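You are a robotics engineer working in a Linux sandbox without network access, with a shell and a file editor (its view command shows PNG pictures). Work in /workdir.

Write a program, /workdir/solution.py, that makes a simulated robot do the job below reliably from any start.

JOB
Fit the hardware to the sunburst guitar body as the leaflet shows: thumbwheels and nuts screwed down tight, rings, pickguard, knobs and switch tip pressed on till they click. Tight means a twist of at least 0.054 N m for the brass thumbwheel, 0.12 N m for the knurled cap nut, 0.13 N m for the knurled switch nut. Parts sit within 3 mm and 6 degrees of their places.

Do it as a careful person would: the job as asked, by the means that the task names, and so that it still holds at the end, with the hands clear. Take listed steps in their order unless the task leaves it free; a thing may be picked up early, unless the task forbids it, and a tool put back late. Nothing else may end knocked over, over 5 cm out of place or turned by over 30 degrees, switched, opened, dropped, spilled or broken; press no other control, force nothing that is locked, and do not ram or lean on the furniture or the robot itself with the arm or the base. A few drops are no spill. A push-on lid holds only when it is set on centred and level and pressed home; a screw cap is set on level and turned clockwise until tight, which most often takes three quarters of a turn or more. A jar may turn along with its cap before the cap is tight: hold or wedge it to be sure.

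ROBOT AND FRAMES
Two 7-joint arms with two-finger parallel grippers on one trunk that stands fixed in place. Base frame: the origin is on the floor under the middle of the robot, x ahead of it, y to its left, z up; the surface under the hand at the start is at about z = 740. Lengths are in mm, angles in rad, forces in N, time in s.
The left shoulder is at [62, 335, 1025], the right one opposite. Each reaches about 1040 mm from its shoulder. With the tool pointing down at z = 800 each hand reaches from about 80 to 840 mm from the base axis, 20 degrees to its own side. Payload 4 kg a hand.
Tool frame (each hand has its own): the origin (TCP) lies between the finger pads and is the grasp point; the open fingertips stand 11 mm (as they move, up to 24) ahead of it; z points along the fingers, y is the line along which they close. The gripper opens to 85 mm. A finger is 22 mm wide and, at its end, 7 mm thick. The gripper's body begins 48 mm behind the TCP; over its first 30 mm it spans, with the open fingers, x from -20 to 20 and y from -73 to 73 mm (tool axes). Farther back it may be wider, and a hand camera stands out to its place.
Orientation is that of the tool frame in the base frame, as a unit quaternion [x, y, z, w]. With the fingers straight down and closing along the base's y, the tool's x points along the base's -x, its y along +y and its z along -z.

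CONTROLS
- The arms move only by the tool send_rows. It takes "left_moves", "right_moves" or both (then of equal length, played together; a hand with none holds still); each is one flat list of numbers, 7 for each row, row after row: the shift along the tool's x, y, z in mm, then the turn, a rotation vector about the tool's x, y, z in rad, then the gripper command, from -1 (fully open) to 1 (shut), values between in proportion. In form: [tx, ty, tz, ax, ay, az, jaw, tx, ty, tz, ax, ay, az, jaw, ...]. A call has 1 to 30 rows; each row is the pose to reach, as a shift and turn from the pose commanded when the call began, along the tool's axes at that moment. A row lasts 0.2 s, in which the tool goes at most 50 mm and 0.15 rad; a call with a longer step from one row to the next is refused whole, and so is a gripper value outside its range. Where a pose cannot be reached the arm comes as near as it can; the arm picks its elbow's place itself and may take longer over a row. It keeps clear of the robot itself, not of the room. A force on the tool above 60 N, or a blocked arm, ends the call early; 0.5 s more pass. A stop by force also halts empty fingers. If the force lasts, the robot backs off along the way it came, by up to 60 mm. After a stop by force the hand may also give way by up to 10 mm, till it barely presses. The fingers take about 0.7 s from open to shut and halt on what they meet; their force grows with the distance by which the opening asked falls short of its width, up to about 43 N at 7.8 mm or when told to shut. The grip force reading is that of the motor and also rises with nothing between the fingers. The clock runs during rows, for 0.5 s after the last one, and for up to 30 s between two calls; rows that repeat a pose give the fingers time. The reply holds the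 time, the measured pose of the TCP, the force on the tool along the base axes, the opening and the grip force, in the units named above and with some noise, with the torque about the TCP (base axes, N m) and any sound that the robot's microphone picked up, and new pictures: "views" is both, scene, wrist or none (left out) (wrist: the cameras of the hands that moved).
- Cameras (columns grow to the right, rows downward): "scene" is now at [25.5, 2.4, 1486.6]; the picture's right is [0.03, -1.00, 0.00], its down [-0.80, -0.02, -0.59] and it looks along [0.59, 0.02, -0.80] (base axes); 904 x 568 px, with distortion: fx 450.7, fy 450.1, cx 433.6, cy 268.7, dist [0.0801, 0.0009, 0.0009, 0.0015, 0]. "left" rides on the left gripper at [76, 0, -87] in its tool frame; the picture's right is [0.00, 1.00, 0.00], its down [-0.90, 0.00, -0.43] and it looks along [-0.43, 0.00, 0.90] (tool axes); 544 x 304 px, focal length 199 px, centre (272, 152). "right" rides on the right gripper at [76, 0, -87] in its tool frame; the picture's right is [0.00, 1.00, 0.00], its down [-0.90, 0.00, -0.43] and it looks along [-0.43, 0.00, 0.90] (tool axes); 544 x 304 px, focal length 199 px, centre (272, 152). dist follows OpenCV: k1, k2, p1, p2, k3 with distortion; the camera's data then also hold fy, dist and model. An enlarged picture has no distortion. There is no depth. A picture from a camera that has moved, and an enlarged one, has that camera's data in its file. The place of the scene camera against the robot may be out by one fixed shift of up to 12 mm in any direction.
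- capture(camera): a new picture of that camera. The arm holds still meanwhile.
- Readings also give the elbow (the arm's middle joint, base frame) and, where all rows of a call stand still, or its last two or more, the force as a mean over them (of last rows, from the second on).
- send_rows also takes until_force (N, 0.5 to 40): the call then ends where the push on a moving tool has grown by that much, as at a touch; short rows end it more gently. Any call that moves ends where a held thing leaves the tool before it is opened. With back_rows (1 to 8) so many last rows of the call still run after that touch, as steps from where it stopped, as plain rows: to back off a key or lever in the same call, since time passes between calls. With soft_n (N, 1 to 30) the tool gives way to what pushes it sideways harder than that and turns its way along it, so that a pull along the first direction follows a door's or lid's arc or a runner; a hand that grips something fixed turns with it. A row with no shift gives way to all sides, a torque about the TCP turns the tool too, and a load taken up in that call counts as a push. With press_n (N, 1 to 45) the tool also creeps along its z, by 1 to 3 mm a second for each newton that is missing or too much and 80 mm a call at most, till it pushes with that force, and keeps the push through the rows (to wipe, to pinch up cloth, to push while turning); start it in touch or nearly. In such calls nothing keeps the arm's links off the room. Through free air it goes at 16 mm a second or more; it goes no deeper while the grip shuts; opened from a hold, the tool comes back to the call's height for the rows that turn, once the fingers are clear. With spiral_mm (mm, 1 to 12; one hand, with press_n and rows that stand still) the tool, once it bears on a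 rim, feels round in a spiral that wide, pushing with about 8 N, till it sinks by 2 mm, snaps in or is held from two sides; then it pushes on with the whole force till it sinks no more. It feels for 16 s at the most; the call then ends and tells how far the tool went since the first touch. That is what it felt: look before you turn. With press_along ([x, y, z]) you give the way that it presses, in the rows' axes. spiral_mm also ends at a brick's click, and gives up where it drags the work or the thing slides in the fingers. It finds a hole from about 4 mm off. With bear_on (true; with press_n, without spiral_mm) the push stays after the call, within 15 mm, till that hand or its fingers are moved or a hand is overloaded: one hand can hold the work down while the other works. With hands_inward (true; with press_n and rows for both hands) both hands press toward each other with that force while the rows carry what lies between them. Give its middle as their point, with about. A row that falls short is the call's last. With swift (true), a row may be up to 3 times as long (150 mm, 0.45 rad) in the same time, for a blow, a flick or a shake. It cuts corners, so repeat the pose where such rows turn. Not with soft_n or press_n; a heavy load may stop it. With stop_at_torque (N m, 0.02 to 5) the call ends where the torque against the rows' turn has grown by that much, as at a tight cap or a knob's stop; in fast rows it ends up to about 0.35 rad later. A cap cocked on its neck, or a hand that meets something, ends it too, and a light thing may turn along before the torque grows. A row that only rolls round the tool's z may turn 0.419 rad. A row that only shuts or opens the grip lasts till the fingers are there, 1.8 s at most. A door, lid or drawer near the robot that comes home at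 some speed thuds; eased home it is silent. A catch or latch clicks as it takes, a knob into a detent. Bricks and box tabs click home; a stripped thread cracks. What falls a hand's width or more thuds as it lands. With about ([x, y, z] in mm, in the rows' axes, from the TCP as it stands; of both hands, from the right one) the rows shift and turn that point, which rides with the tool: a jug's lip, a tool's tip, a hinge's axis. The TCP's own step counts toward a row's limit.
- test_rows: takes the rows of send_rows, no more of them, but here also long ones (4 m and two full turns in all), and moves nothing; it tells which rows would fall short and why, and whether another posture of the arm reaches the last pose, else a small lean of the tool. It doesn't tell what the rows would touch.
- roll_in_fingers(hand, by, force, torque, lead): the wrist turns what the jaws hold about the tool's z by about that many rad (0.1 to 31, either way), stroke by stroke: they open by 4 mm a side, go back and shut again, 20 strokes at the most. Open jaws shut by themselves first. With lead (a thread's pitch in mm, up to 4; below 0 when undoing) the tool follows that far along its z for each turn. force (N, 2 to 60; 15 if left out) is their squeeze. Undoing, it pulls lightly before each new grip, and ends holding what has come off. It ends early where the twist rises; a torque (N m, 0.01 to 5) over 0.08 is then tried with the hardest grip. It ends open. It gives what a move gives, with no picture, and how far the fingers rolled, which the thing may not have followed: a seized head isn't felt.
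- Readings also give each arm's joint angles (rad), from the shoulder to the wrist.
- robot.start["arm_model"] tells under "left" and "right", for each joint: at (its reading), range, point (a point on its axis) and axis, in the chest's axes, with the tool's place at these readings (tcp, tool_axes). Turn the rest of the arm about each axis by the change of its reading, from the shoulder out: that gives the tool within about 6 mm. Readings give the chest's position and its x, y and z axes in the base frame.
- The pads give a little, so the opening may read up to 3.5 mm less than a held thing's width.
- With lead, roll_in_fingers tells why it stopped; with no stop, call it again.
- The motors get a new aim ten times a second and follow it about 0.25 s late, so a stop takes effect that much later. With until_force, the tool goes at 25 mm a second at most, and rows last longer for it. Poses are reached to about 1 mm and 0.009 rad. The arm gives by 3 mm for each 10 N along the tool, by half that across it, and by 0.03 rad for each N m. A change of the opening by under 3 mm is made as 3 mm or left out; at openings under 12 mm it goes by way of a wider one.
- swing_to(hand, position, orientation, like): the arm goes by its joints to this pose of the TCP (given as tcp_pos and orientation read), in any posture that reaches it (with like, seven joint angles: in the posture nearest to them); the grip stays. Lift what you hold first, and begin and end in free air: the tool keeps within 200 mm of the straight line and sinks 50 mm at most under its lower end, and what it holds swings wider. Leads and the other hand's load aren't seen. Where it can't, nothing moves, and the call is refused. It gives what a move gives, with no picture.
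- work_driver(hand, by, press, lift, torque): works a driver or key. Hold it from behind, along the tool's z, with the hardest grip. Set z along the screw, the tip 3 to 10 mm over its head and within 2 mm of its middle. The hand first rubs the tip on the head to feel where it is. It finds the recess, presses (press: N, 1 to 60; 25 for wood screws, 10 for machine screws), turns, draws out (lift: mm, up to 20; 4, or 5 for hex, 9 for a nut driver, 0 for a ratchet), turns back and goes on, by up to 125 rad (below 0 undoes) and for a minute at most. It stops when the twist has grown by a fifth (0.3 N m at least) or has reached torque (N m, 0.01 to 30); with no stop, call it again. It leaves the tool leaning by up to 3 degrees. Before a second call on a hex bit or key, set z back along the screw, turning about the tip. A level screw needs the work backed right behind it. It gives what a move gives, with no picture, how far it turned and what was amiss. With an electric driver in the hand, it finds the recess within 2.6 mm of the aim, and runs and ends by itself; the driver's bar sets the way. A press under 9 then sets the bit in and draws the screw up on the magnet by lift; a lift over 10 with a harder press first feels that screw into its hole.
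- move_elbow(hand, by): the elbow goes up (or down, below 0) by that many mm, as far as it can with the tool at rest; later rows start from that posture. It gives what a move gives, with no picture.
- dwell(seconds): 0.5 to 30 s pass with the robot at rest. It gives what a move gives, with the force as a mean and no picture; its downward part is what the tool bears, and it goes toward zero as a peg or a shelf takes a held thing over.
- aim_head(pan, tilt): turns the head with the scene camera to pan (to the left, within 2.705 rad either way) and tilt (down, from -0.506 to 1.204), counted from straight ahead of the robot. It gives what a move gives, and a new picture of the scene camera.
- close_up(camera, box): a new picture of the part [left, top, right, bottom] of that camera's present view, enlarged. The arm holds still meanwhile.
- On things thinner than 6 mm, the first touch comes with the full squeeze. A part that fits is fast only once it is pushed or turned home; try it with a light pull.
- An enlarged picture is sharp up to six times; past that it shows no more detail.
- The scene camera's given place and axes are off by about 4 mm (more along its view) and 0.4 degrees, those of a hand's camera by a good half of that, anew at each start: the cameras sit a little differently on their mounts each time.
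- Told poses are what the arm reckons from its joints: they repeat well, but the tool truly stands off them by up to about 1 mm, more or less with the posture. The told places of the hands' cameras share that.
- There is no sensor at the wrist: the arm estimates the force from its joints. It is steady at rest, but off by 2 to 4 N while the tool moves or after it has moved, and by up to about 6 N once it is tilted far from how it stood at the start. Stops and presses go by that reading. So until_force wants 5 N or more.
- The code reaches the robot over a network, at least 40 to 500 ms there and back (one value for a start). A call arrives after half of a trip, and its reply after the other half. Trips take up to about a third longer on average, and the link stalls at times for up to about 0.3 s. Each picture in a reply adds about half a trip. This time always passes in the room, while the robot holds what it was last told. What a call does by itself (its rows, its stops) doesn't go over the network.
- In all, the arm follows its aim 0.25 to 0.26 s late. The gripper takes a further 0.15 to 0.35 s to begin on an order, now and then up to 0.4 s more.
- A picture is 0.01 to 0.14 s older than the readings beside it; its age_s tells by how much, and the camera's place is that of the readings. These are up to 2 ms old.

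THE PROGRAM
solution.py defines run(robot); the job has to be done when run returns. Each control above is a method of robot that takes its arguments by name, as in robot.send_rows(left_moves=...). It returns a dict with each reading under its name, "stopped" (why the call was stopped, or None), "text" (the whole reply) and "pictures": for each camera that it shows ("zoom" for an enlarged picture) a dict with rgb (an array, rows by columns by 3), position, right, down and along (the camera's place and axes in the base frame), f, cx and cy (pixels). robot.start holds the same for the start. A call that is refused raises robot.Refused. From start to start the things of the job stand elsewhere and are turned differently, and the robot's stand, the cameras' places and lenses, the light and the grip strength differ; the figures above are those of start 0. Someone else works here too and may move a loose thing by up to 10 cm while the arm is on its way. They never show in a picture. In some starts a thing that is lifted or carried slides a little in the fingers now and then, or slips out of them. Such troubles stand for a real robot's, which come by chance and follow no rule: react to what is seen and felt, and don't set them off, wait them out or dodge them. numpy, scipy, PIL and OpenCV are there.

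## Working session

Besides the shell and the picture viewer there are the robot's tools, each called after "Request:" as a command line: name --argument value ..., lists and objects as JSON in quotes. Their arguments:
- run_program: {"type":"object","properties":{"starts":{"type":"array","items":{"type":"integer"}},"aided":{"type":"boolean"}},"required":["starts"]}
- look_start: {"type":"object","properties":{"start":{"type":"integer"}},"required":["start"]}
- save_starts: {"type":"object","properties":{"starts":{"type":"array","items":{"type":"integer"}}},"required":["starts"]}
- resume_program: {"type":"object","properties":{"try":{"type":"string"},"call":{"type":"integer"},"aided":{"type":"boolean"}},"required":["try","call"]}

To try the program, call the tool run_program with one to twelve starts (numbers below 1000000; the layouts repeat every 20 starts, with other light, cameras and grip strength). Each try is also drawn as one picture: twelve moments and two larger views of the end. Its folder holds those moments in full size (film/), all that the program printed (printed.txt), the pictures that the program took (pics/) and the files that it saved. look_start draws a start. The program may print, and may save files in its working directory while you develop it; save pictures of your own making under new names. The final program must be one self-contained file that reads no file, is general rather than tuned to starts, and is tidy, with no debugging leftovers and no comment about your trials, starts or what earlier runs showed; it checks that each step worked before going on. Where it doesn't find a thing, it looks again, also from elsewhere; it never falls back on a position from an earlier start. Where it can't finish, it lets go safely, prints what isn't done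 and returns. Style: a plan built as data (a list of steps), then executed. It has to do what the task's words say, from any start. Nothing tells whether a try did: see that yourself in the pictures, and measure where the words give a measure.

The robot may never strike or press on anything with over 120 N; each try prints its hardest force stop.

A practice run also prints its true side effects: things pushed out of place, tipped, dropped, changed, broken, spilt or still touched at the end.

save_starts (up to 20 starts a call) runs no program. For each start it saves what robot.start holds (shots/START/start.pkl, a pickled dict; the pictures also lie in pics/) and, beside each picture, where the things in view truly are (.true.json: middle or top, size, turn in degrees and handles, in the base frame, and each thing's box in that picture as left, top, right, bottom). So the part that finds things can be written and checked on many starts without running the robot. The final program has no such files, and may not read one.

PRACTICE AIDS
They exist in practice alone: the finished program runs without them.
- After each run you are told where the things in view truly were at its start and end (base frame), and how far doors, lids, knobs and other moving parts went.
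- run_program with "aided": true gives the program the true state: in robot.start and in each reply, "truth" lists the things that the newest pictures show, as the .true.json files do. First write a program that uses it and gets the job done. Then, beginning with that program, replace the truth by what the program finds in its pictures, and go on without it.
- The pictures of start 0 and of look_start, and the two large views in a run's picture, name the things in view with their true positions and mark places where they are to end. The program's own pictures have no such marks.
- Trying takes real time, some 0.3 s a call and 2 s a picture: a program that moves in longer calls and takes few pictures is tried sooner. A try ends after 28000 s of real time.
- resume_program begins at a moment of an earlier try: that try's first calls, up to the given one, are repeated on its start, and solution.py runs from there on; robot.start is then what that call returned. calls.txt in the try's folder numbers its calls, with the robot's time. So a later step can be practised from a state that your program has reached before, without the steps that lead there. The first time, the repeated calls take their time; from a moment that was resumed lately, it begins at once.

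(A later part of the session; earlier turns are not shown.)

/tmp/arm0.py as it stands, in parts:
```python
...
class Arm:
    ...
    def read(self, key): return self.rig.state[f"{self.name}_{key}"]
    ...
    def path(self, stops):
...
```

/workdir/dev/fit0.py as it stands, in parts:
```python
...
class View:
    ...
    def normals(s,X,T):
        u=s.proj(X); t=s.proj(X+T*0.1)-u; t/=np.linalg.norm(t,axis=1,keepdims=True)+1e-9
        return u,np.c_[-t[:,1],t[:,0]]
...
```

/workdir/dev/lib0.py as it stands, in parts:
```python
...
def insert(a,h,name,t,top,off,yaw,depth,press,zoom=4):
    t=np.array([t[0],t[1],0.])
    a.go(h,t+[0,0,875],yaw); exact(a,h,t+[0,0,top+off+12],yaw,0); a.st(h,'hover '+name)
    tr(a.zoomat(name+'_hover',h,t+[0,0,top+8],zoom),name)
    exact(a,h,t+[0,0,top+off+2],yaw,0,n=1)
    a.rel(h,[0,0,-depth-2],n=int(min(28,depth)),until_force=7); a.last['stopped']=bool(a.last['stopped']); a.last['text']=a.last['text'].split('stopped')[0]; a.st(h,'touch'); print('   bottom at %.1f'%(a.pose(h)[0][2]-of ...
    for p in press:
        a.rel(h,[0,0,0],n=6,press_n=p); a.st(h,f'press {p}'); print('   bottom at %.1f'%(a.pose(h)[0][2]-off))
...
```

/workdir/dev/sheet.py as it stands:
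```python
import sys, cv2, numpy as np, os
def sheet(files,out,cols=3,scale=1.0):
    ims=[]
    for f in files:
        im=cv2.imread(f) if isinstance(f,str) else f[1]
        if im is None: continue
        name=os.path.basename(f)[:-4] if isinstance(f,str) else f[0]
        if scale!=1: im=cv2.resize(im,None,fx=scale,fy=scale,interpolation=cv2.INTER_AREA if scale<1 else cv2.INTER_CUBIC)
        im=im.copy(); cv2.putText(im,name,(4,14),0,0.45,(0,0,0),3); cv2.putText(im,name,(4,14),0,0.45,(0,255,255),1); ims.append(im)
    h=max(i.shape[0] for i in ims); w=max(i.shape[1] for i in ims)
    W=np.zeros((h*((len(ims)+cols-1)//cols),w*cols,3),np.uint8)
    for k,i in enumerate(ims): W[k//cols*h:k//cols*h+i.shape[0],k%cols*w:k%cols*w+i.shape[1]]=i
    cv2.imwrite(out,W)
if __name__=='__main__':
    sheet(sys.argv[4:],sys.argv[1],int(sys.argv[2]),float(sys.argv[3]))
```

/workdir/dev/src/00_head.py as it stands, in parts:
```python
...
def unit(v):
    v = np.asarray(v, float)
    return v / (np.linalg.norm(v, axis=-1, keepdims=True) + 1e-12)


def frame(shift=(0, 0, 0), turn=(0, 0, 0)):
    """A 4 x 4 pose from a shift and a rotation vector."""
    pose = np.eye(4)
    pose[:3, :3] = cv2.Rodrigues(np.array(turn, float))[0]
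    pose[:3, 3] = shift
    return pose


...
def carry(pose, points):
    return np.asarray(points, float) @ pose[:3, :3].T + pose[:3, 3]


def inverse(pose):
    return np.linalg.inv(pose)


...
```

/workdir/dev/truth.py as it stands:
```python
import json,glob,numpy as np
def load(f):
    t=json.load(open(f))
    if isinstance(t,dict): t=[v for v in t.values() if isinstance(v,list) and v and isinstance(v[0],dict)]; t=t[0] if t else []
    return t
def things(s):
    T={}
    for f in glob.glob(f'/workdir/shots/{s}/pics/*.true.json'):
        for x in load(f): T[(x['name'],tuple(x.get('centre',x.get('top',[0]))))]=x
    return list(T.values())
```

```bash
cd /workdir; for d in runs/01[3-6]*; do echo $d; cut -c1-300 $d/printed.txt; done
```

```text
runs/013_start1
start [541.7, 43.0, 1065.5] [429.5, -334.0, 1086.7] [0.1, 0.1, 1024.7] [-0.197, 0.883]
TROUBLE 6, 1.588, 1.927, 3.063]
right_elbow: [470.9, -417.9, 1048.0]
right hand out of reach, approached as far as the arm can: row 1 (row 1: joint 7 at its end (1 is at the shoulder); short by 0.0 mm and 0.122 rad)
right joints allow a turn about the tool's z of: [6.109, 0.0]
chest position: [0.1, 0.1, 1024.7]
chest axes: [[1.0, 0.0, 0.0], [0.0, 1.0, 0.0], [0.0, 0.0, 1.0]]
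head pan, tilt: [-0.197, 0.883]
TROUBLE 96, 1.588, 1.927, 3.063]
right_elbow: [470.9, -417.9, 1048.0]
right hand out of reach, approached as far as the arm can: row 1 (row 1: joint 7 at its end (1 is at the shoulder); short by 0.0 mm and 0.14 rad)
right joints allow a turn about the tool's z of: [6.109, 0.0]
chest position: [0.1, 0.1, 1024.7]
chest axes: [[1.0, 0.0, 0.0], [0.0, 1.0, 0.0], [0.0, 0.0, 1.0]]
head pan, tilt: [-0.197, 0.883]
TROUBLE 96, 1.588, 1.927, 3.063]
right_elbow: [470.9, -417.9, 1048.0]
right hand out of reach, approached as far as the arm can: row 1 (row 1: joint 7 at its end (1 is at the shoulder); short by 7.0 mm and 0.14 rad)
right joints allow a turn about the tool's z of: [6.109, 0.0]
chest position: [0.1, 0.1, 1024.7]
chest axes: [[1.0, 0.0, 0.0], [0.0, 1.0, 0.0], [0.0, 0.0, 1.0]]
head pan, tilt: [-0.197, 0.883]
TROUBLE 96, 1.588, 1.927, 3.063]
right_elbow: [470.9, -417.9, 1048.0]
right hand out of reach, approached as far as the arm can: row 1 (row 1: joint 7 at its end (1 is at the shoulder); short by 9.0 mm and 0.14 rad)
right joints allow a turn about the tool's z of: [6.109, 0.0]
chest position: [0.1, 0.1, 1024.7]
chest axes: [[1.0, 0.0, 0.0], [0.0, 1.0, 0.0], [0.0, 0.0, 1.0]]
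head pan, tilt: [-0.197, 0.883]
TROUBLE 96, 1.588, 1.927, 3.063]
right_elbow: [470.9, -417.9, 1048.0]
right hand out of reach, approached as far as the arm can: row 1 (row 1: joint 7 at its end (1 is at the shoulder); short by 8.0 mm and 0.14 rad)
right joints allow a turn about the tool's z of: [6.109, 0.0]
chest position: [0.1, 0.1, 1024.7]
chest axes: [[1.0, 0.0, 0.0], [0.0, 1.0, 0.0], [0.0, 0.0, 1.0]]
head pan, tilt: [-0.197, 0.883]
TROUBLE 6, 1.588, 1.927, 3.063]
right_elbow: [470.9, -417.9, 1048.0]
right hand out of reach, approached as far as the arm can: row 1 (row 1: joint 7 at its end (1 is at the shoulder); short by 10.0 mm and 0.14 rad)
right joints allow a turn about the tool's z of: [6.109, 0.0]
chest position: [0.1, 0.1, 1024.7]
chest axes: [[1.0, 0.0, 0.0], [0.0, 1.0, 0.0], [0.0, 0.0, 1.0]]
head pan, tilt: [-0.197, 0.883]
TROUBLE 96, 1.588, 1.927, 3.063]
right_elbow: [470.9, -417.9, 1048.0]
right hand out of reach, approached as far as the arm can: row 1 (row 1: joint 7 at its end (1 is at the shoulder); short by 8.0 mm and 0.14 rad)
right joints allow a turn about the tool's z of: [6.109, 0.0]
chest position: [0.1, 0.1, 1024.7]
chest axes: [[1.0, 0.0, 0.0], [0.0, 1.0, 0.0], [0.0, 0.0, 1.0]]
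head pan, tilt: [-0.197, 0.883]
TROUBLE 96, 1.588, 1.927, 3.063]
right_elbow: [470.9, -417.9, 1048.0]
right hand out of reach, approached as far as the arm can: row 1 (row 1: joint 7 at its end (1 is at the shoulder); short by 9.0 mm and 0.14 rad)
right joints allow a turn about the tool's z of: [6.109, 0.0]
chest position: [0.1, 0.1, 1024.7]
chest axes: [[1.0, 0.0, 0.0], [0.0, 1.0, 0.0], [0.0, 0.0, 1.0]]
head pan, tilt: [-0.197, 0.883]
TROUBLE 96, 1.588, 1.927, 3.063]
right_elbow: [470.9, -417.9, 1048.0]
right hand out of reach, approached as far as the arm can: row 1 (row 1: joint 7 at its end (1 is at the shoulder); short by 7.0 mm and 0.14 rad)
right joints allow a turn about the tool's z of: [6.109, 0.0]
chest position: [0.1, 0.1, 1024.7]
chest axes: [[1.0, 0.0, 0.0], [0.0, 1.0, 0.0], [0.0, 0.0, 1.0]]
head pan, tilt: [-0.197, 0.883]
TROUBLE 6, 1.588, 1.927, 3.063]
right_elbow: [470.9, -417.9, 1048.0]
right hand out of reach, approached as far as the arm can: row 1 (row 1: joint 7 at its end (1 is at the shoulder); short by 10.0 mm and 0.14 rad)
right joints allow a turn about the tool's z of: [6.109, 0.0]
chest position: [0.1, 0.1, 1024.7]
chest axes: [[1.0, 0.0, 0.0], [0.0, 1.0, 0.0], [0.0, 0.0, 1.0]]
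head pan, tilt: [-0.197, 0.883]
TROUBLE 96, 1.588, 1.927, 3.063]
right_elbow: [470.9, -417.9, 1048.0]
right hand out of reach, approached as far as the arm can: row 1 (row 1: joint 7 at its end (1 is at the shoulder); short by 9.0 mm and 0.14 rad)
right joints allow a turn about the tool's z of: [6.109, 0.0]
chest position: [0.1, 0.1, 1024.7]
chest axes: [[1.0, 0.0, 0.0], [0.0, 1.0, 0.0], [0.0, 0.0, 1.0]]
head pan, tilt: [-0.197, 0.883]
TROUBLE 6, 1.588, 1.927, 3.063]
right_elbow: [470.9, -417.9, 1048.0]
right hand out of reach, approached as far as the arm can: row 1 (row 1: joint 7 at its end (1 is at the shoulder); short by 11.0 mm and 0.14 rad)
right joints allow a turn about the tool's z of: [6.109, 0.0]
chest position: [0.1, 0.1, 1024.7]
chest axes: [[1.0, 0.0, 0.0], [0.0, 1.0, 0.0], [0.0, 0.0, 1.0]]
head pan, tilt: [-0.197, 0.883]
TROUBLE 6, 1.588, 1.927, 3.063]
right_elbow: [470.9, -417.9, 1048.0]
right hand out of reach, approached as far as the arm can: row 1 (row 1: joint 7 at its end (1 is at the shoulder); short by 10.0 mm and 0.14 rad)
right joints allow a turn about the tool's z of: [6.109, 0.0]
chest position: [0.1, 0.1, 1024.7]
chest axes: [[1.0, 0.0, 0.0], [0.0, 1.0, 0.0], [0.0, 0.0, 1.0]]
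head pan, tilt: [-0.197, 0.883]
TROUBLE 6, 1.588, 1.927, 3.063]
right_elbow: [470.9, -417.9, 1048.0]
right hand out of reach, approached as far as the arm can: row 1 (row 1: joint 7 at its end (1 is at the shoulder); short by 11.0 mm and 0.14 rad)
right joints allow a turn about the tool's z of: [6.109, 0.0]
chest position: [0.1, 0.1, 1024.7]
chest axes: [[1.0, 0.0, 0.0], [0.0, 1.0, 0.0], [0.0, 0.0, 1.0]]
head pan, tilt: [-0.197, 0.883]
TROUBLE 6, 1.588, 1.927, 3.063]
right_elbow: [470.9, -417.9, 1048.0]
right hand out of reach, approached as far as the arm can: row 1 (row 1: joint 7 at its end (1 is at the shoulder); short by 11.0 mm and 0.14 rad)
right joints allow a turn about the tool's z of: [6.109, 0.0]
chest position: [0.1, 0.1, 1024.7]
chest axes: [[1.0, 0.0, 0.0], [0.0, 1.0, 0.0], [0.0, 0.0, 1.0]]
head pan, tilt: [-0.197, 0.883]
TROUBLE 6, 1.588, 1.927, 3.063]
right_elbow: [470.9, -417.9, 1048.0]
right hand out of reach, approached as far as the arm can: row 1 (row 1: joint 7 at its end (1 is at the shoulder); short by 12.0 mm and 0.14 rad)
right joints allow a turn about the tool's z of: [6.109, 0.0]
chest position: [0.1, 0.1, 1024.7]
chest axes: [[1.0, 0.0, 0.0], [0.0, 1.0, 0.0], [0.0, 0.0, 1.0]]
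head pan, tilt: [-0.197, 0.883]
TROUBLE 96, 1.588, 1.927, 3.063]
right_elbow: [470.9, -417.9, 1048.0]
right hand out of reach, approached as far as the arm can: row 1 (row 1: joint 7 at its end (1 is at the shoulder); short by 9.0 mm and 0.14 rad)
right joints allow a turn about the tool's z of: [6.109, 0.0]
chest position: [0.1, 0.1, 1024.7]
chest axes: [[1.0, 0.0, 0.0], [0.0, 1.0, 0.0], [0.0, 0.0, 1.0]]
head pan, tilt: [-0.197, 0.883]
TROUBLE 6, 1.588, 1.927, 3.063]
right_elbow: [470.9, -417.9, 1048.0]
right hand out of reach, approached as far as the arm can: row 1 (row 1: joint 7 at its end (1 is at the shoulder); short by 11.0 mm and 0.14 rad)
right joints allow a turn about the tool's z of: [6.109, 0.0]
chest position: [0.1, 0.1, 1024.7]
chest axes: [[1.0, 0.0, 0.0], [0.0, 1.0, 0.0], [0.0, 0.0, 1.0]]
head pan, tilt: [-0.197, 0.883]
TROUBLE 6, 1.588, 1.927, 3.063]
right_elbow: [470.9, -417.9, 1048.0]
right hand out of reach, approached as far as the arm can: row 1 (row 1: joint 7 at its end (1 is at the shoulder); short by 11.0 mm and 0.14 rad)
right joints allow a turn about the tool's z of: [6.109, 0.0]
chest position: [0.1, 0.1, 1024.7]
chest axes: [[1.0, 0.0, 0.0], [0.0, 1.0, 0.0], [0.0, 0.0, 1.0]]
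head pan, tilt: [-0.197, 0.883]
TROUBLE 6, 1.588, 1.927, 3.063]
right_elbow: [470.9, -417.9, 1048.0]
right hand out of reach, approached as far as the arm can: row 1 (row 1: joint 7 at its end (1 is at the shoulder); short by 13.0 mm and 0.14 rad)
right joints allow a turn about the tool's z of: [6.109, 0.0]
chest position: [0.1, 0.1, 1024.7]
chest axes: [[1.0, 0.0, 0.0], [0.0, 1.0, 0.0], [0.0, 0.0, 1.0]]
head pan, tilt: [-0.197, 0.883]
TROUBLE 6, 1.588, 1.927, 3.063]
right_elbow: [470.9, -417.9, 1048.0]
right hand out of reach, approached as far as the arm can: row 1 (row 1: joint 7 at its end (1 is at the shoulder); short by 14.0 mm and 0.14 rad)
right joints allow a turn about the tool's z of: [6.109, 0.0]
chest position: [0.1, 0.1, 1024.7]
chest axes: [[1.0, 0.0, 0.0], [0.0, 1.0, 0.0], [0.0, 0.0, 1.0]]
head pan, tilt: [-0.197, 0.883]
TROUBLE 6, 1.588, 1.927, 3.063]
right_elbow: [470.9, -417.9, 1048.0]
right hand out of reach, approached as far as the arm can: row 1 (row 1: joint 7 at its end (1 is at the shoulder); short by 15.0 mm and 0.14 rad)
right joints allow a turn about the tool's z of: [6.109, 0.0]
chest position: [0.1, 0.1, 1024.7]
chest axes: [[1.0, 0.0, 0.0], [0.0, 1.0, 0.0], [0.0, 0.0, 1.0]]
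head pan, tilt: [-0.197, 0.883]
TROUBLE 6, 1.588, 1.927, 3.063]
right_elbow: [470.9, -417.9, 1048.0]
right hand out of reach, approached as far as the arm can: row 1 (row 1: joint 7 at its end (1 is at the shoulder); short by 16.0 mm and 0.14 rad)
right joints allow a turn about the tool's z of: [6.109, 0.0]
chest position: [0.1, 0.1, 1024.7]
chest axes: [[1.0, 0.0, 0.0], [0.0, 1.0, 0.0], [0.0, 0.0, 1.0]]
head pan, tilt: [-0.197, 0.883]
TROUBLE 6, 1.588, 1.927, 3.063]
right_elbow: [470.9, -417.9, 1048.0]
right hand out of reach, approached as far as the arm can: row 1 (row 1: joint 7 at its end (1 is at the shoulder); short by 17.0 mm and 0.14 rad)
right joints allow a turn about the tool's z of: [6.109, 0.0]
chest position: [0.1, 0.1, 1024.7]
chest axes: [[1.0, 0.0, 0.0], [0.0, 1.0, 0.0], [0.0, 0.0, 1.0]]
head pan, tilt: [-0.197, 0.883]
TROUBLE 6, 1.588, 1.927, 3.063]
right_elbow: [470.9, -417.9, 1048.0]
right hand out of reach, approached as far as the arm can: row 1 (row 1: joint 7 at its end (1 is at the shoulder); short by 13.0 mm and 0.14 rad)
right joints allow a turn about the tool's z of: [6.109, 0.0]
chest position: [0.1, 0.1, 1024.7]
chest axes: [[1.0, 0.0, 0.0], [0.0, 1.0, 0.0], [0.0, 0.0, 1.0]]
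head pan, tilt: [-0.197, 0.883]
real 178.99571347236633
runs/013_start16
start [450.0, 96.6, 1040.2] [499.8, -439.5, 1006.6] [-0.0, 0.0, 1024.9] [-0.155, 0.963]
real 179.91196584701538
runs/013_start3
start [445.8, 111.6, 1044.9] [448.6, -306.8, 1037.2] [0.0, 0.1, 1024.7] [-0.077, 1.014]
real 192.22762250900269
runs/013_start4
start [542.4, 30.7, 1073.4] [434.8, -326.6, 1050.0] [0.0, -0.0, 1024.9] [-0.066, 0.904]
real 194.13450503349304
```

```bash
cd /workdir; cat > dev/pk.py <<'E'
import pickle,glob,sys,numpy as np,cv2
sys.path.insert(0,'/workdir/dev')
from sheet import sheet
def data(s):
    d=sorted(x for x in glob.glob(f'/workdir/runs/*_start{s}') if glob.glob(x+'/things.pkl'))[-1]
    return pickle.load(open(d+'/mypics.pkl','rb')),pickle.load(open(d+'/things.pkl','rb'))
E
python3 - <<'E'
import sys; sys.path.insert(0,'/workdir/dev')
from pk import *
L=[]
for s in (4,16):
    P,T=data(s)
    L+=[(f'{s}{k}',P[k]['rgb'][:,:,::-1]) for k in('sl','sm','sr')]
    print([(t['name'],t['centre'],t['tilt']) for t in T['things'] if 'tip' in t['name'] or 'leaf' in t['name'] or 'board' in t['name'] or 'tray' in t['name'] or 'kit' in t['name']],T['off'])
sheet([L[i] for i in(0,3,1,4,2,5)],'/tmp/s.png',2,0.9)
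E
```

```text
[] [  5. -99.   0.]
[] [  5. -99.   0.]
```

View /tmp/s.png

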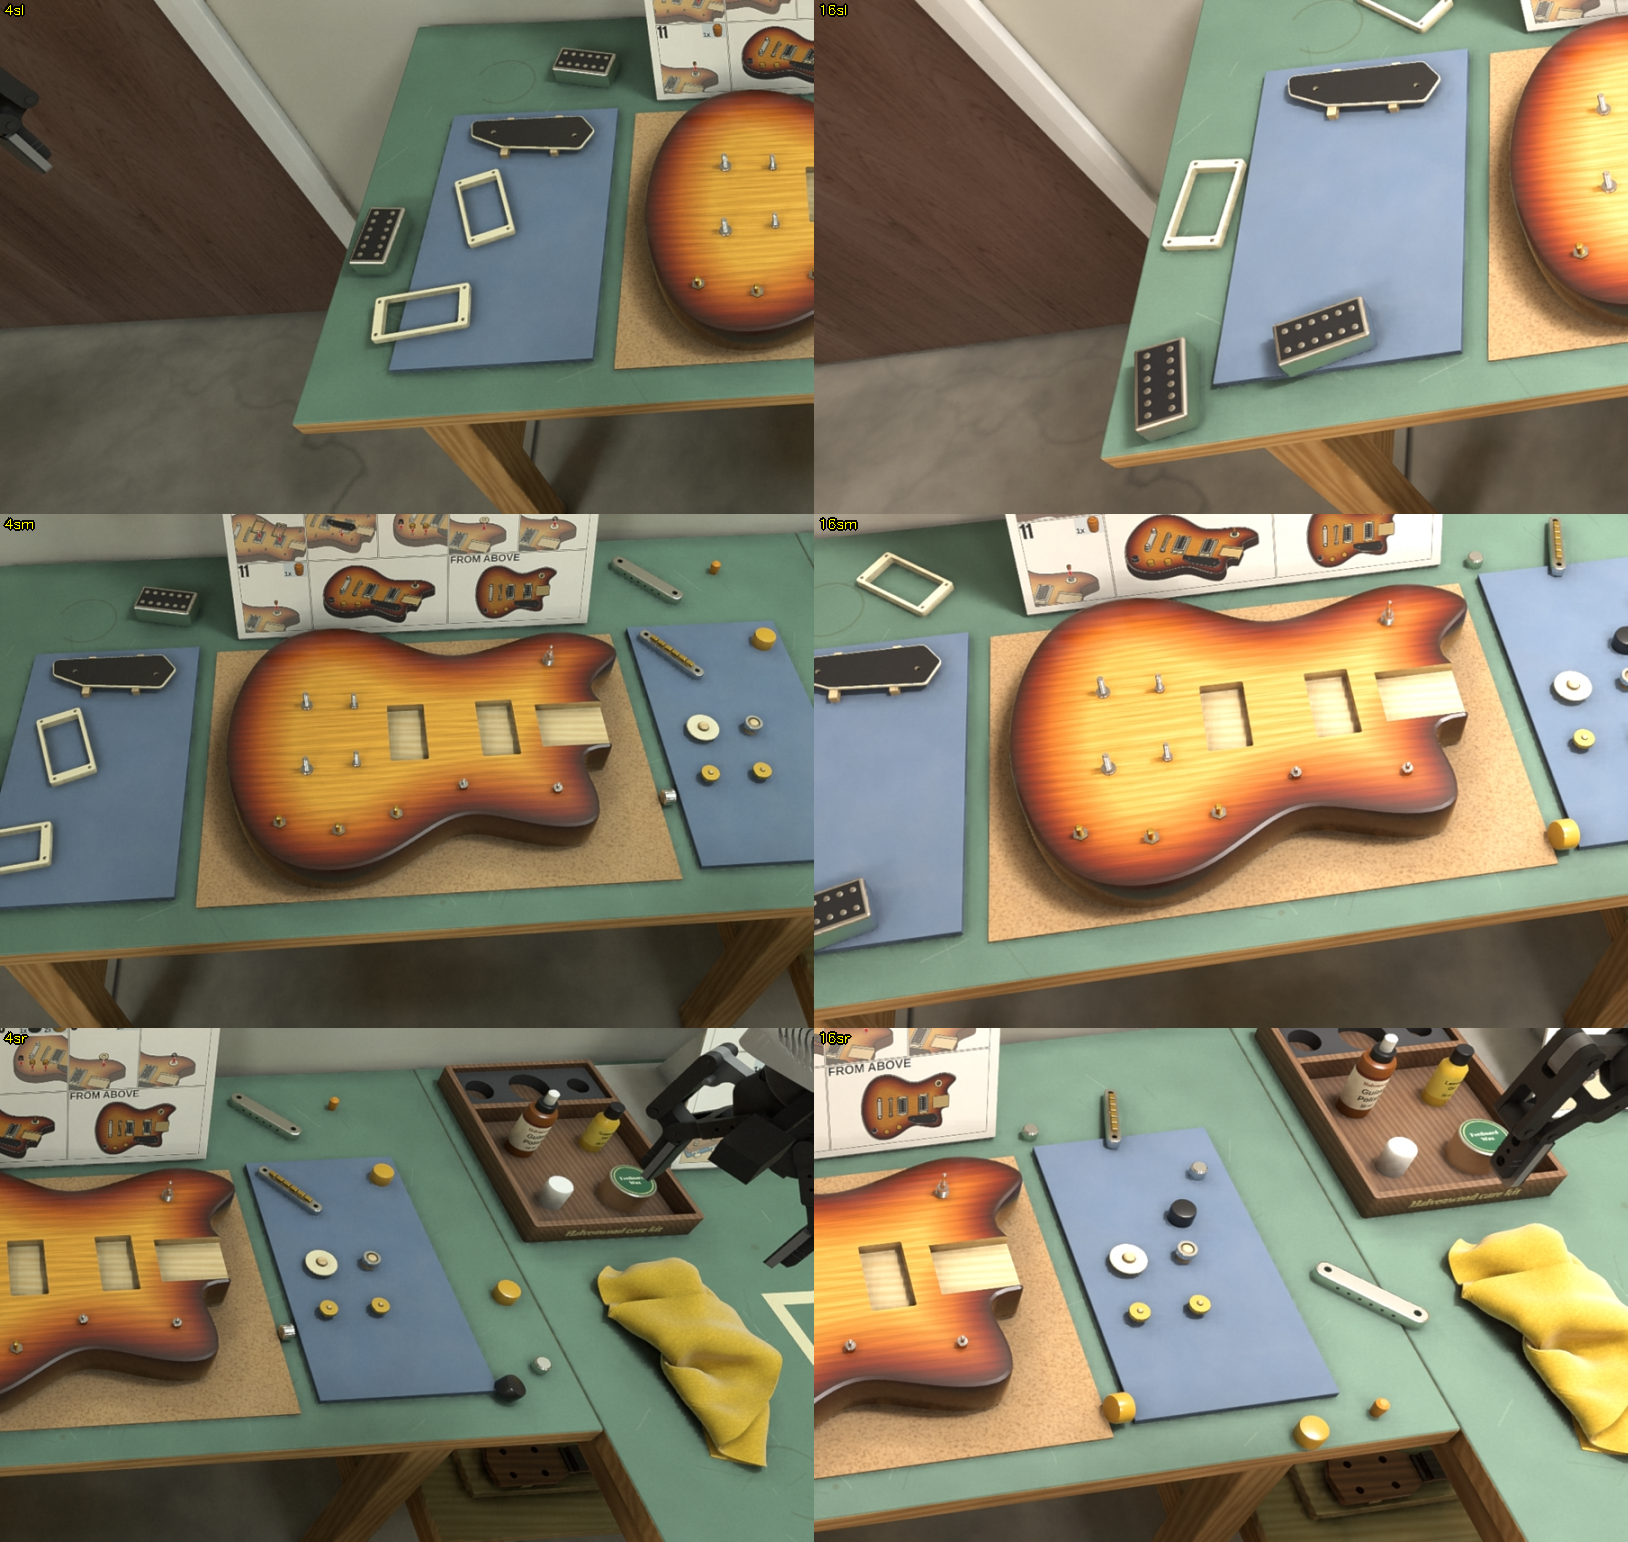

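```bash
cd /workdir; cat > dev/src/10_view.py <<'E'


# ---------------------------------------------------------------- pictures

CAMERA_AT = (76.0, 0.0, -87.0)
EDGE_BINS = 8


class View:
    """A picture with its camera; tool and mount refine the place of a hand camera."""

    def __init__(self, picture, tool=None, mount=np.eye(4)):
        self.rgb = picture["rgb"]
        self.f = picture["f"]
        self.centre = np.array([picture["cx"], picture["cy"]]) - 0.5
        axes = np.array([picture[k] for k in ("right", "down", "along")]).T
        origin = picture["position"] if tool is None else carry(tool, CAMERA_AT)
        self.told = frame(origin, Rotation.from_matrix(axes).as_rotvec())
        self.camera = self.told @ mount
        self.smooth = cv2.GaussianBlur(20 * np.sqrt(self.rgb.astype(np.float32) + 8), (0, 0), 0.8)

    def pixels(self, seen):
        """Pixels of points that are given in the camera's axes."""
        return seen[..., :2] / np.maximum(seen[..., 2:], 1.0) * self.f + self.centre

    def project(self, points):
        return self.pixels(carry(inverse(self.camera), points))

    def ray(self, pixel):
        return unit(self.camera[:3, :3] @ np.r_[(pixel - self.centre) / self.f, 1.0])

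    def covers(self, pixels, margin=3):
        return ((pixels > margin) & (pixels < np.array(self.rgb.shape[1::-1]) - 1 - margin)).all(-1)

    def sample(self, image, pixels):
        return cv2.remap(image, pixels.astype(np.float32), None, cv2.INTER_LINEAR, borderMode=cv2.BORDER_REPLICATE)

    def nearest_edges(self, pixels, normals, reach):
        """For each pixel, the offset along its normal to the likeliest edge, and that edge's weight."""
        offsets = np.arange(-reach - 1, reach + 1.01, 0.5)
        line = pixels[:, None] + offsets[:, None] * normals[:, None]
        along = normals[:, None, ::-1] * [1, -1]
        colours = sum(self.sample(self.smooth, line + k * along) for k in (-1.5, 0, 1.5)) / 3
        slope = np.linalg.norm(colours[:, 2:] - colours[:, :-2], axis=2)
        before, here, after = slope[:, :-2], slope[:, 1:-1], slope[:, 2:]
        peaks = here * (here >= before) * (here > after)
        offsets = offsets[2:-2]
        best = np.arange(len(pixels)), (np.sqrt(peaks) * np.exp(-(offsets / reach) ** 2)).argmax(1)
        bend = np.minimum(before[best] - 2 * here[best] + after[best], -1e-6)
        offset = offsets[best[1]] + np.clip(0.25 * (before[best] - after[best]) / bend, -0.5, 0.5)
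        return offset, peaks[best] ** 2 / (peaks[best] ** 2 + 25) * self.covers(pixels)

    def edge_maps(self, scale):
        """Edge strength of the shrunk picture, one map for each direction of the normal."""
        small = cv2.resize(self.smooth, None, fx=scale, fy=scale, interpolation=cv2.INTER_AREA)
        gx, gy = (cv2.Sobel(small, cv2.CV_32F, dx, 1 - dx) / 8 for dx in (1, 0))
        total = np.sqrt((gx ** 2 + gy ** 2).sum(2)) + 1e-3
        maps = []
        for angle in np.arange(EDGE_BINS) * np.pi / EDGE_BINS:
            slope = np.linalg.norm(gx * np.cos(angle) + gy * np.sin(angle), axis=2)
            maps.append(cv2.GaussianBlur((slope / total) ** 6 * slope / (slope + 6), (0, 0), 1.0))
        return np.array(maps, np.float32)
E
cat > dev/load.py <<'E'
import glob,sys,os
sys.path.insert(0,'/workdir/dev')
from pk import *
def _src(pats):
    for f in sorted(glob.glob('/workdir/dev/src/*.py')):
        exec(compile(open(f).read(),f,'exec'),globals())
_src(None)
np.set_printoptions(precision=2,suppress=True,linewidth=200)
def mk(p,mount=np.eye(4)): return View(p,p.get('tool'),mount)
E
python3 - <<'E'
import sys; sys.path.insert(0,'/workdir/dev')
from load import *
P,T=data(4)
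print({k:v for k,v in P['right_1_0'].items() if k in('f','cx','cy','right','along')}, P['right_1_0']['tool'][:3,:3].T@P['right_1_0']['along'])
ims=[]
for s,z in((4,744),(3,744)):
    P,T=data(s); o=T['off']+[552,0,0]
    X,Y=np.meshgrid(np.arange(400,-300,-1.),np.arange(620,-800,-1.),indexing='ij')
    G=np.dstack([X,Y,0*X+z])+o; im=np.zeros(X.shape+(3,),np.uint8)
    for k in('sl','sr','sm'):
        v=mk(P[k]); u=v.project(G); m=v.covers(u); im[m]=v.sample(v.rgb,u)[m]
    im=im[:,:,::-1].copy()
    for x in range(-300,401,100): cv2.line(im,(0,400-x),(1420,400-x),(0,0,255),1); cv2.putText(im,str(x),(2,398-x),0,.45,(0,255,255))
    for y in range(-800,601,100): cv2.line(im,(620-y,0),(620-y,700),(0,0,255),1); cv2.putText(im,str(y),(622-y,12),0,.45,(0,255,255))
    ims.append(im)
cv2.imwrite('/tmp/s.png',np.vstack(ims))
E
```

```text
{'right': array([-0.48,  0.88, -0.01]), 'along': array([ 0.38,  0.2 , -0.9 ]), 'f': 1187.9, 'cx': 6.0, 'cy': 337.3} [-0.43  0.    0.9 ]
```

View /tmp/s.png

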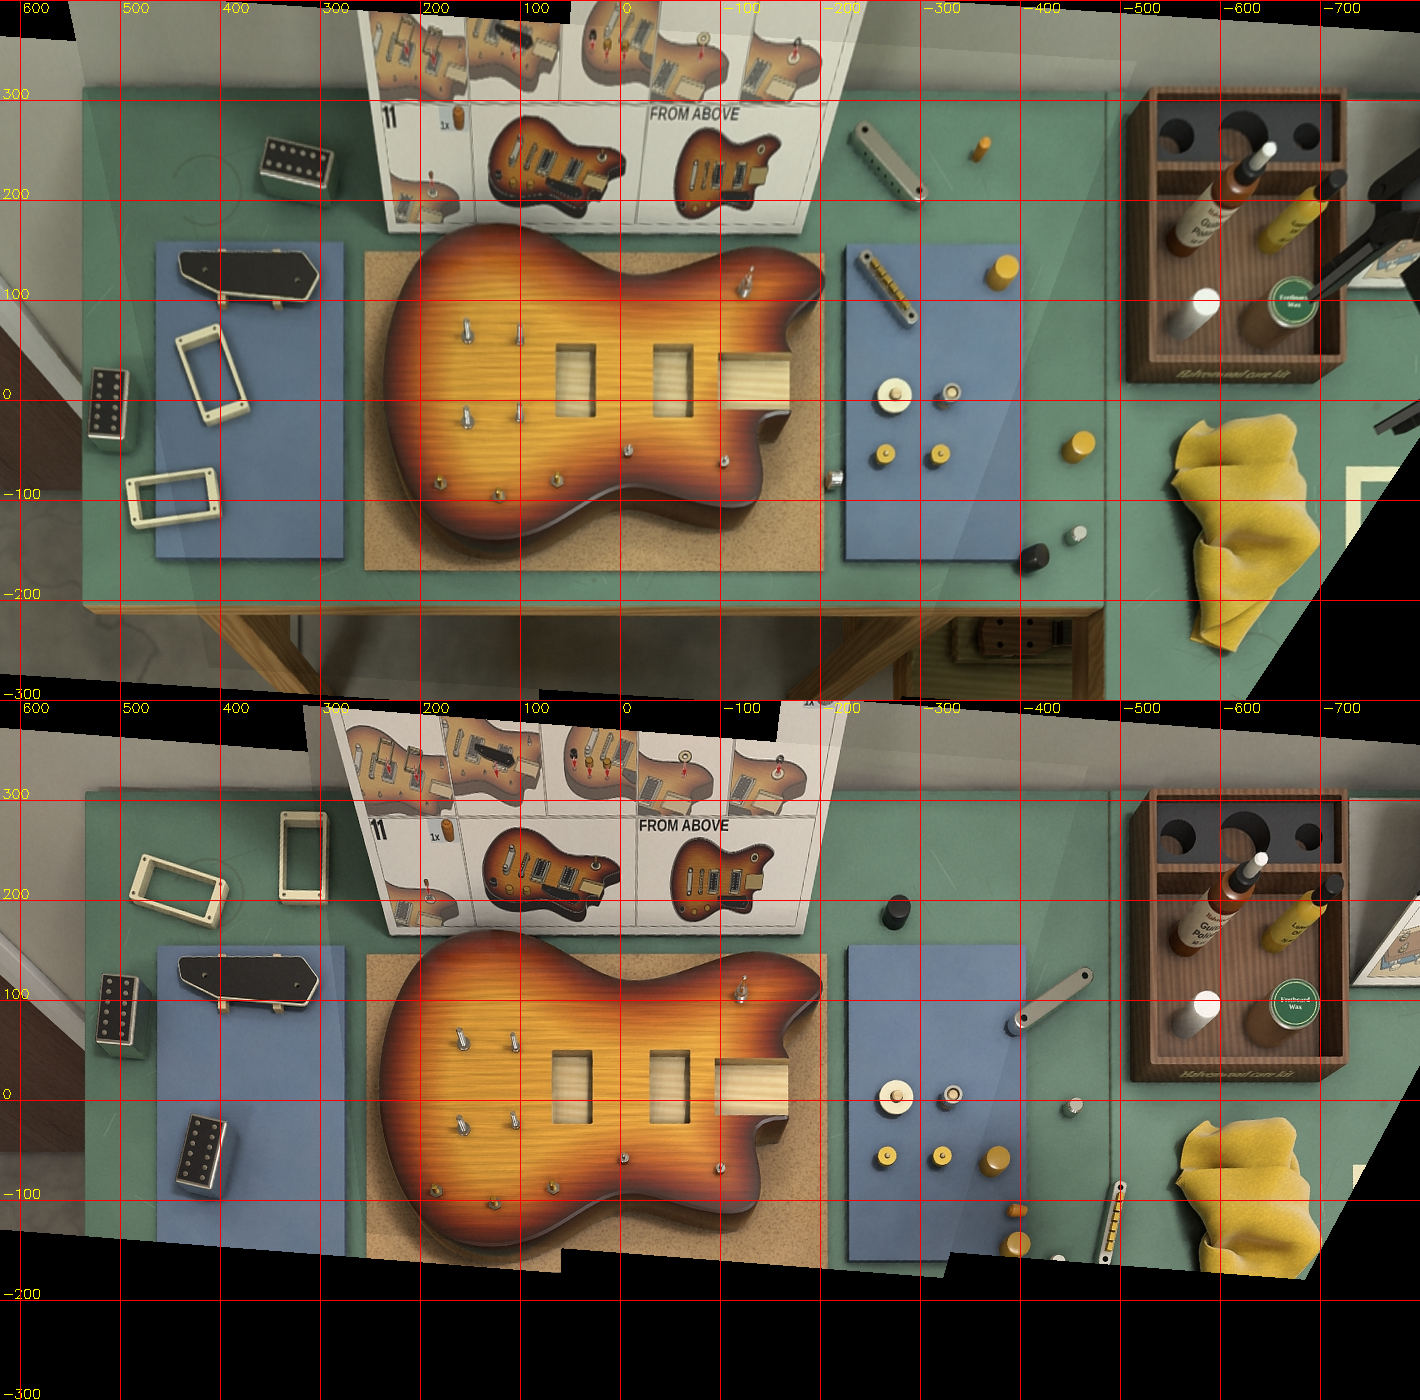

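```bash
cd /workdir; cat > /tmp/col.py <<'E'
import sys; sys.path.insert(0,'/workdir/dev')
from load import *
from truth import things
import json
ims=[];R={}
for s in range(20):
    st=pickle.load(open(f'shots/{s}/start.pkl','rb')); p=dict(st['pictures']['scene']); T=things(s)
    K=np.array([[p['f'],0,p['cx']],[0,p['fy'] if 'fy' in p else p['f'],p['cy']],[0,0,1]]); K2=K.copy(); K2[1,1]=p['f']
    p['rgb']=cv2.undistort(p['rgb'],K,np.array(p.get('dist',np.zeros(5))),None,K2); v=View(p)
    o=np.array([x['centre'] for x in T if x['name']=='switch washer'][0])-[3,-276,756]
    cor=np.array([[x,y,745] for x in(-215,315) for y in(-540,545)])+o
    def col(P): return np.median(v.sample(v.rgb,v.project(np.array(P,float)+o)[None])[0].astype(float),0)+2
    rg=np.random.default_rng(0).random((200,2))
    g=col(np.c_[-190+200*rg[:,0],-420-50*rg[:,1],740+0*rg[:,0]]); b=col(np.c_[-150+200*rg[:,0],-240-150*rg[:,1],748+0*rg[:,0]]); c=col(np.c_[-160+30*rg[:,0],-180+180*rg[:,1],742+0*rg[:,0]])
    ref=np.sqrt(g*b)
    def f(x): l=np.log(x/ref); return [l[0]-l[1],l[2]-l[1],l.mean()]
    for k,x in(('green',g),('blue',b),('cork',c)): R.setdefault(k,[]).append(f(x))
    for t in T:
        if t['tilt']<8 and 'ring' not in t['name']:
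            u=v.project(np.array([t['centre'][:2]+[t['foot_top_z'][1]]]))[0]; bx=t['box']
            tt=[x for x in json.load(open(f'shots/{s}/pics/000_scene.true.json'))['things'] if x['centre']==t['centre']]
            if not tt: continue
            bx=tt[0]['box']; raw=st['pictures']['scene']['rgb']; x,y=(bx[0]+bx[2])//2,int(bx[1]*.6+bx[3]*.4)
            if 'wheel' in t['name'] or 'washer' in t['name']: x=int(bx[0]*.75+bx[2]*.25)
            R.setdefault(t['name'],[]).append(f(np.median(raw[y-1:y+2,x-1:x+2].reshape(-1,3),0)+2))
    print(s,v.covers(v.project(cor)).astype(int),g,b,c,round(p['f']))
for k,x in R.items(): x=np.array(x); print(k,len(x),np.percentile(x,10,0),np.median(x,0),np.percentile(x,90,0))
E
python3 /tmp/col.py
```

```text
Traceback (most recent call last):
  File "/tmp/col.py", line 20, in <module>
    u=v.project(np.array([t['centre'][:2]+[t['foot_top_z'][1]]]))[0]; bx=t['box']
                                                                         ~^^^^^^^
KeyError: 'box'
```

```bash
cd /workdir; sed -i "s/; bx=t\['box'\]$//; s/if x\['centre'\]==t\['centre'\]\]/if x['centre']==t['centre'] and 'box' in x]/" /tmp/col.py; python3 /tmp/col.py
```

```text
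0 [1 1 1 1] [113. 140. 123.] [102.  118.5 140. ] [127. 100.  71.] 451
1 [1 1 1 1] [141. 175. 150.] [130. 151. 169.] [177. 144. 102.] 346
2 [1 1 1 1] [146. 177. 147.] [137. 156. 170.] [126.5  98.   65. ] 344
3 [1 1 1 1] [133. 159. 139.] [118. 134. 151.] [149. 116.  81.] 474
4 [1 1 1 1] [100.  129.  107.5] [ 96. 115. 131.] [111.  90.  61.] 378
5 [1 1 1 1] [117. 143. 120.] [110. 125. 141.] [133. 104.  71.] 340
6 [1 1 1 1] [155. 183. 157.] [142.  159.  174.5] [168. 132.  90.] 368
7 [1 1 1 1] [111. 139. 121.] [101.  117.5 136. ] [138.  112.5  80. ] 356
8 [1 1 1 1] [120.  145.  123.5] [113. 129. 144.] [120.   92.5  63. ] 452
9 [1 1 1 1] [109. 138. 120.] [106.  124.5 144. ] [144.  118.   84.5] 467
10 [1 1 1 1] [167.  200.5 181. ] [150. 171. 197.] [199.5 162.  119. ] 400
11 [1 1 1 1] [138.5 165.  138. ] [131.  148.5 162. ] [143. 111.  74.] 458
12 [1 1 1 1] [127.  153.  132.5] [115. 130. 144.] [133. 105.  71.] 396
13 [1 1 1 1] [136. 165. 136.] [131. 148. 165.] [157.  122.5  82. ] 429
14 [1 1 1 1] [126. 150. 124.] [112. 124. 136.] [158.5 123.   83. ] 353
15 [1 1 1 1] [152.  181.5 160. ] [146. 166. 193.] [197.5 161.  117.5] 436
16 [1 1 1 1] [183. 214. 190.] [172.  189.5 212. ] [178.5 139.   96. ] 446
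17 [1 1 1 1] [111.  146.5 139. ] [106.  131.  164.5] [115.   98.5  78. ] 462
18 [1 1 1 1] [139. 163. 137.] [131. 144. 160.] [135. 102.  68.] 363
19 [1 1 1 1] [121. 146. 126.] [114. 128. 147.] [147. 114.  79.] 353
green 20 [-0.04 -0.15 -0.01] [-0.03 -0.14  0.01] [-0.03 -0.12  0.03]
blue 20 [ 0.03  0.12 -0.03] [ 0.03  0.14 -0.01] [0.04 0.15 0.01]
cork 20 [ 0.38 -0.37 -0.37] [ 0.4  -0.36 -0.23] [ 0.42 -0.33 -0.09]
chrome pickup 36 [ 0.19 -0.14 -1.59] [ 0.23 -0.09 -1.34] [ 0.26 -0.04 -1.11]
tailpiece bar 18 [ 0.18 -0.15 -0.11] [ 0.2  -0.12  0.07] [ 0.22 -0.09  0.16]
switch washer 20 [ 0.14 -0.2   0.37] [ 0.2  -0.16  0.48] [ 0.24 -0.06  0.52]
black pickguard 20 [ 0.19 -0.11 -1.31] [ 0.22 -0.09 -1.23] [ 0.24 -0.04 -1.02]
brass thumbwheel 40 [ 0.27 -0.68  0.02] [ 0.31 -0.59  0.16] [ 0.35 -0.51  0.26]
knurled cap nut 36 [ 0.16 -0.12 -0.08] [ 0.18 -0.08  0.19] [ 0.2  -0.    0.53]
gold volume knob 34 [ 0.24 -0.95  0.02] [ 0.38 -0.72  0.17] [ 0.41 -0.37  0.26]
black tone knob 19 [ 0.16 -0.05 -0.82] [ 0.18 -0.03 -0.54] [ 0.2  -0.01 -0.3 ]
knurled switch nut 20 [ 0.18 -0.22  0.3 ] [ 0.24 -0.17  0.34] [ 0.29 -0.15  0.4 ]
saddle bridge 19 [ 0.2  -0.53 -0.42] [ 0.24 -0.4  -0.25] [ 0.33 -0.22  0.13]
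```

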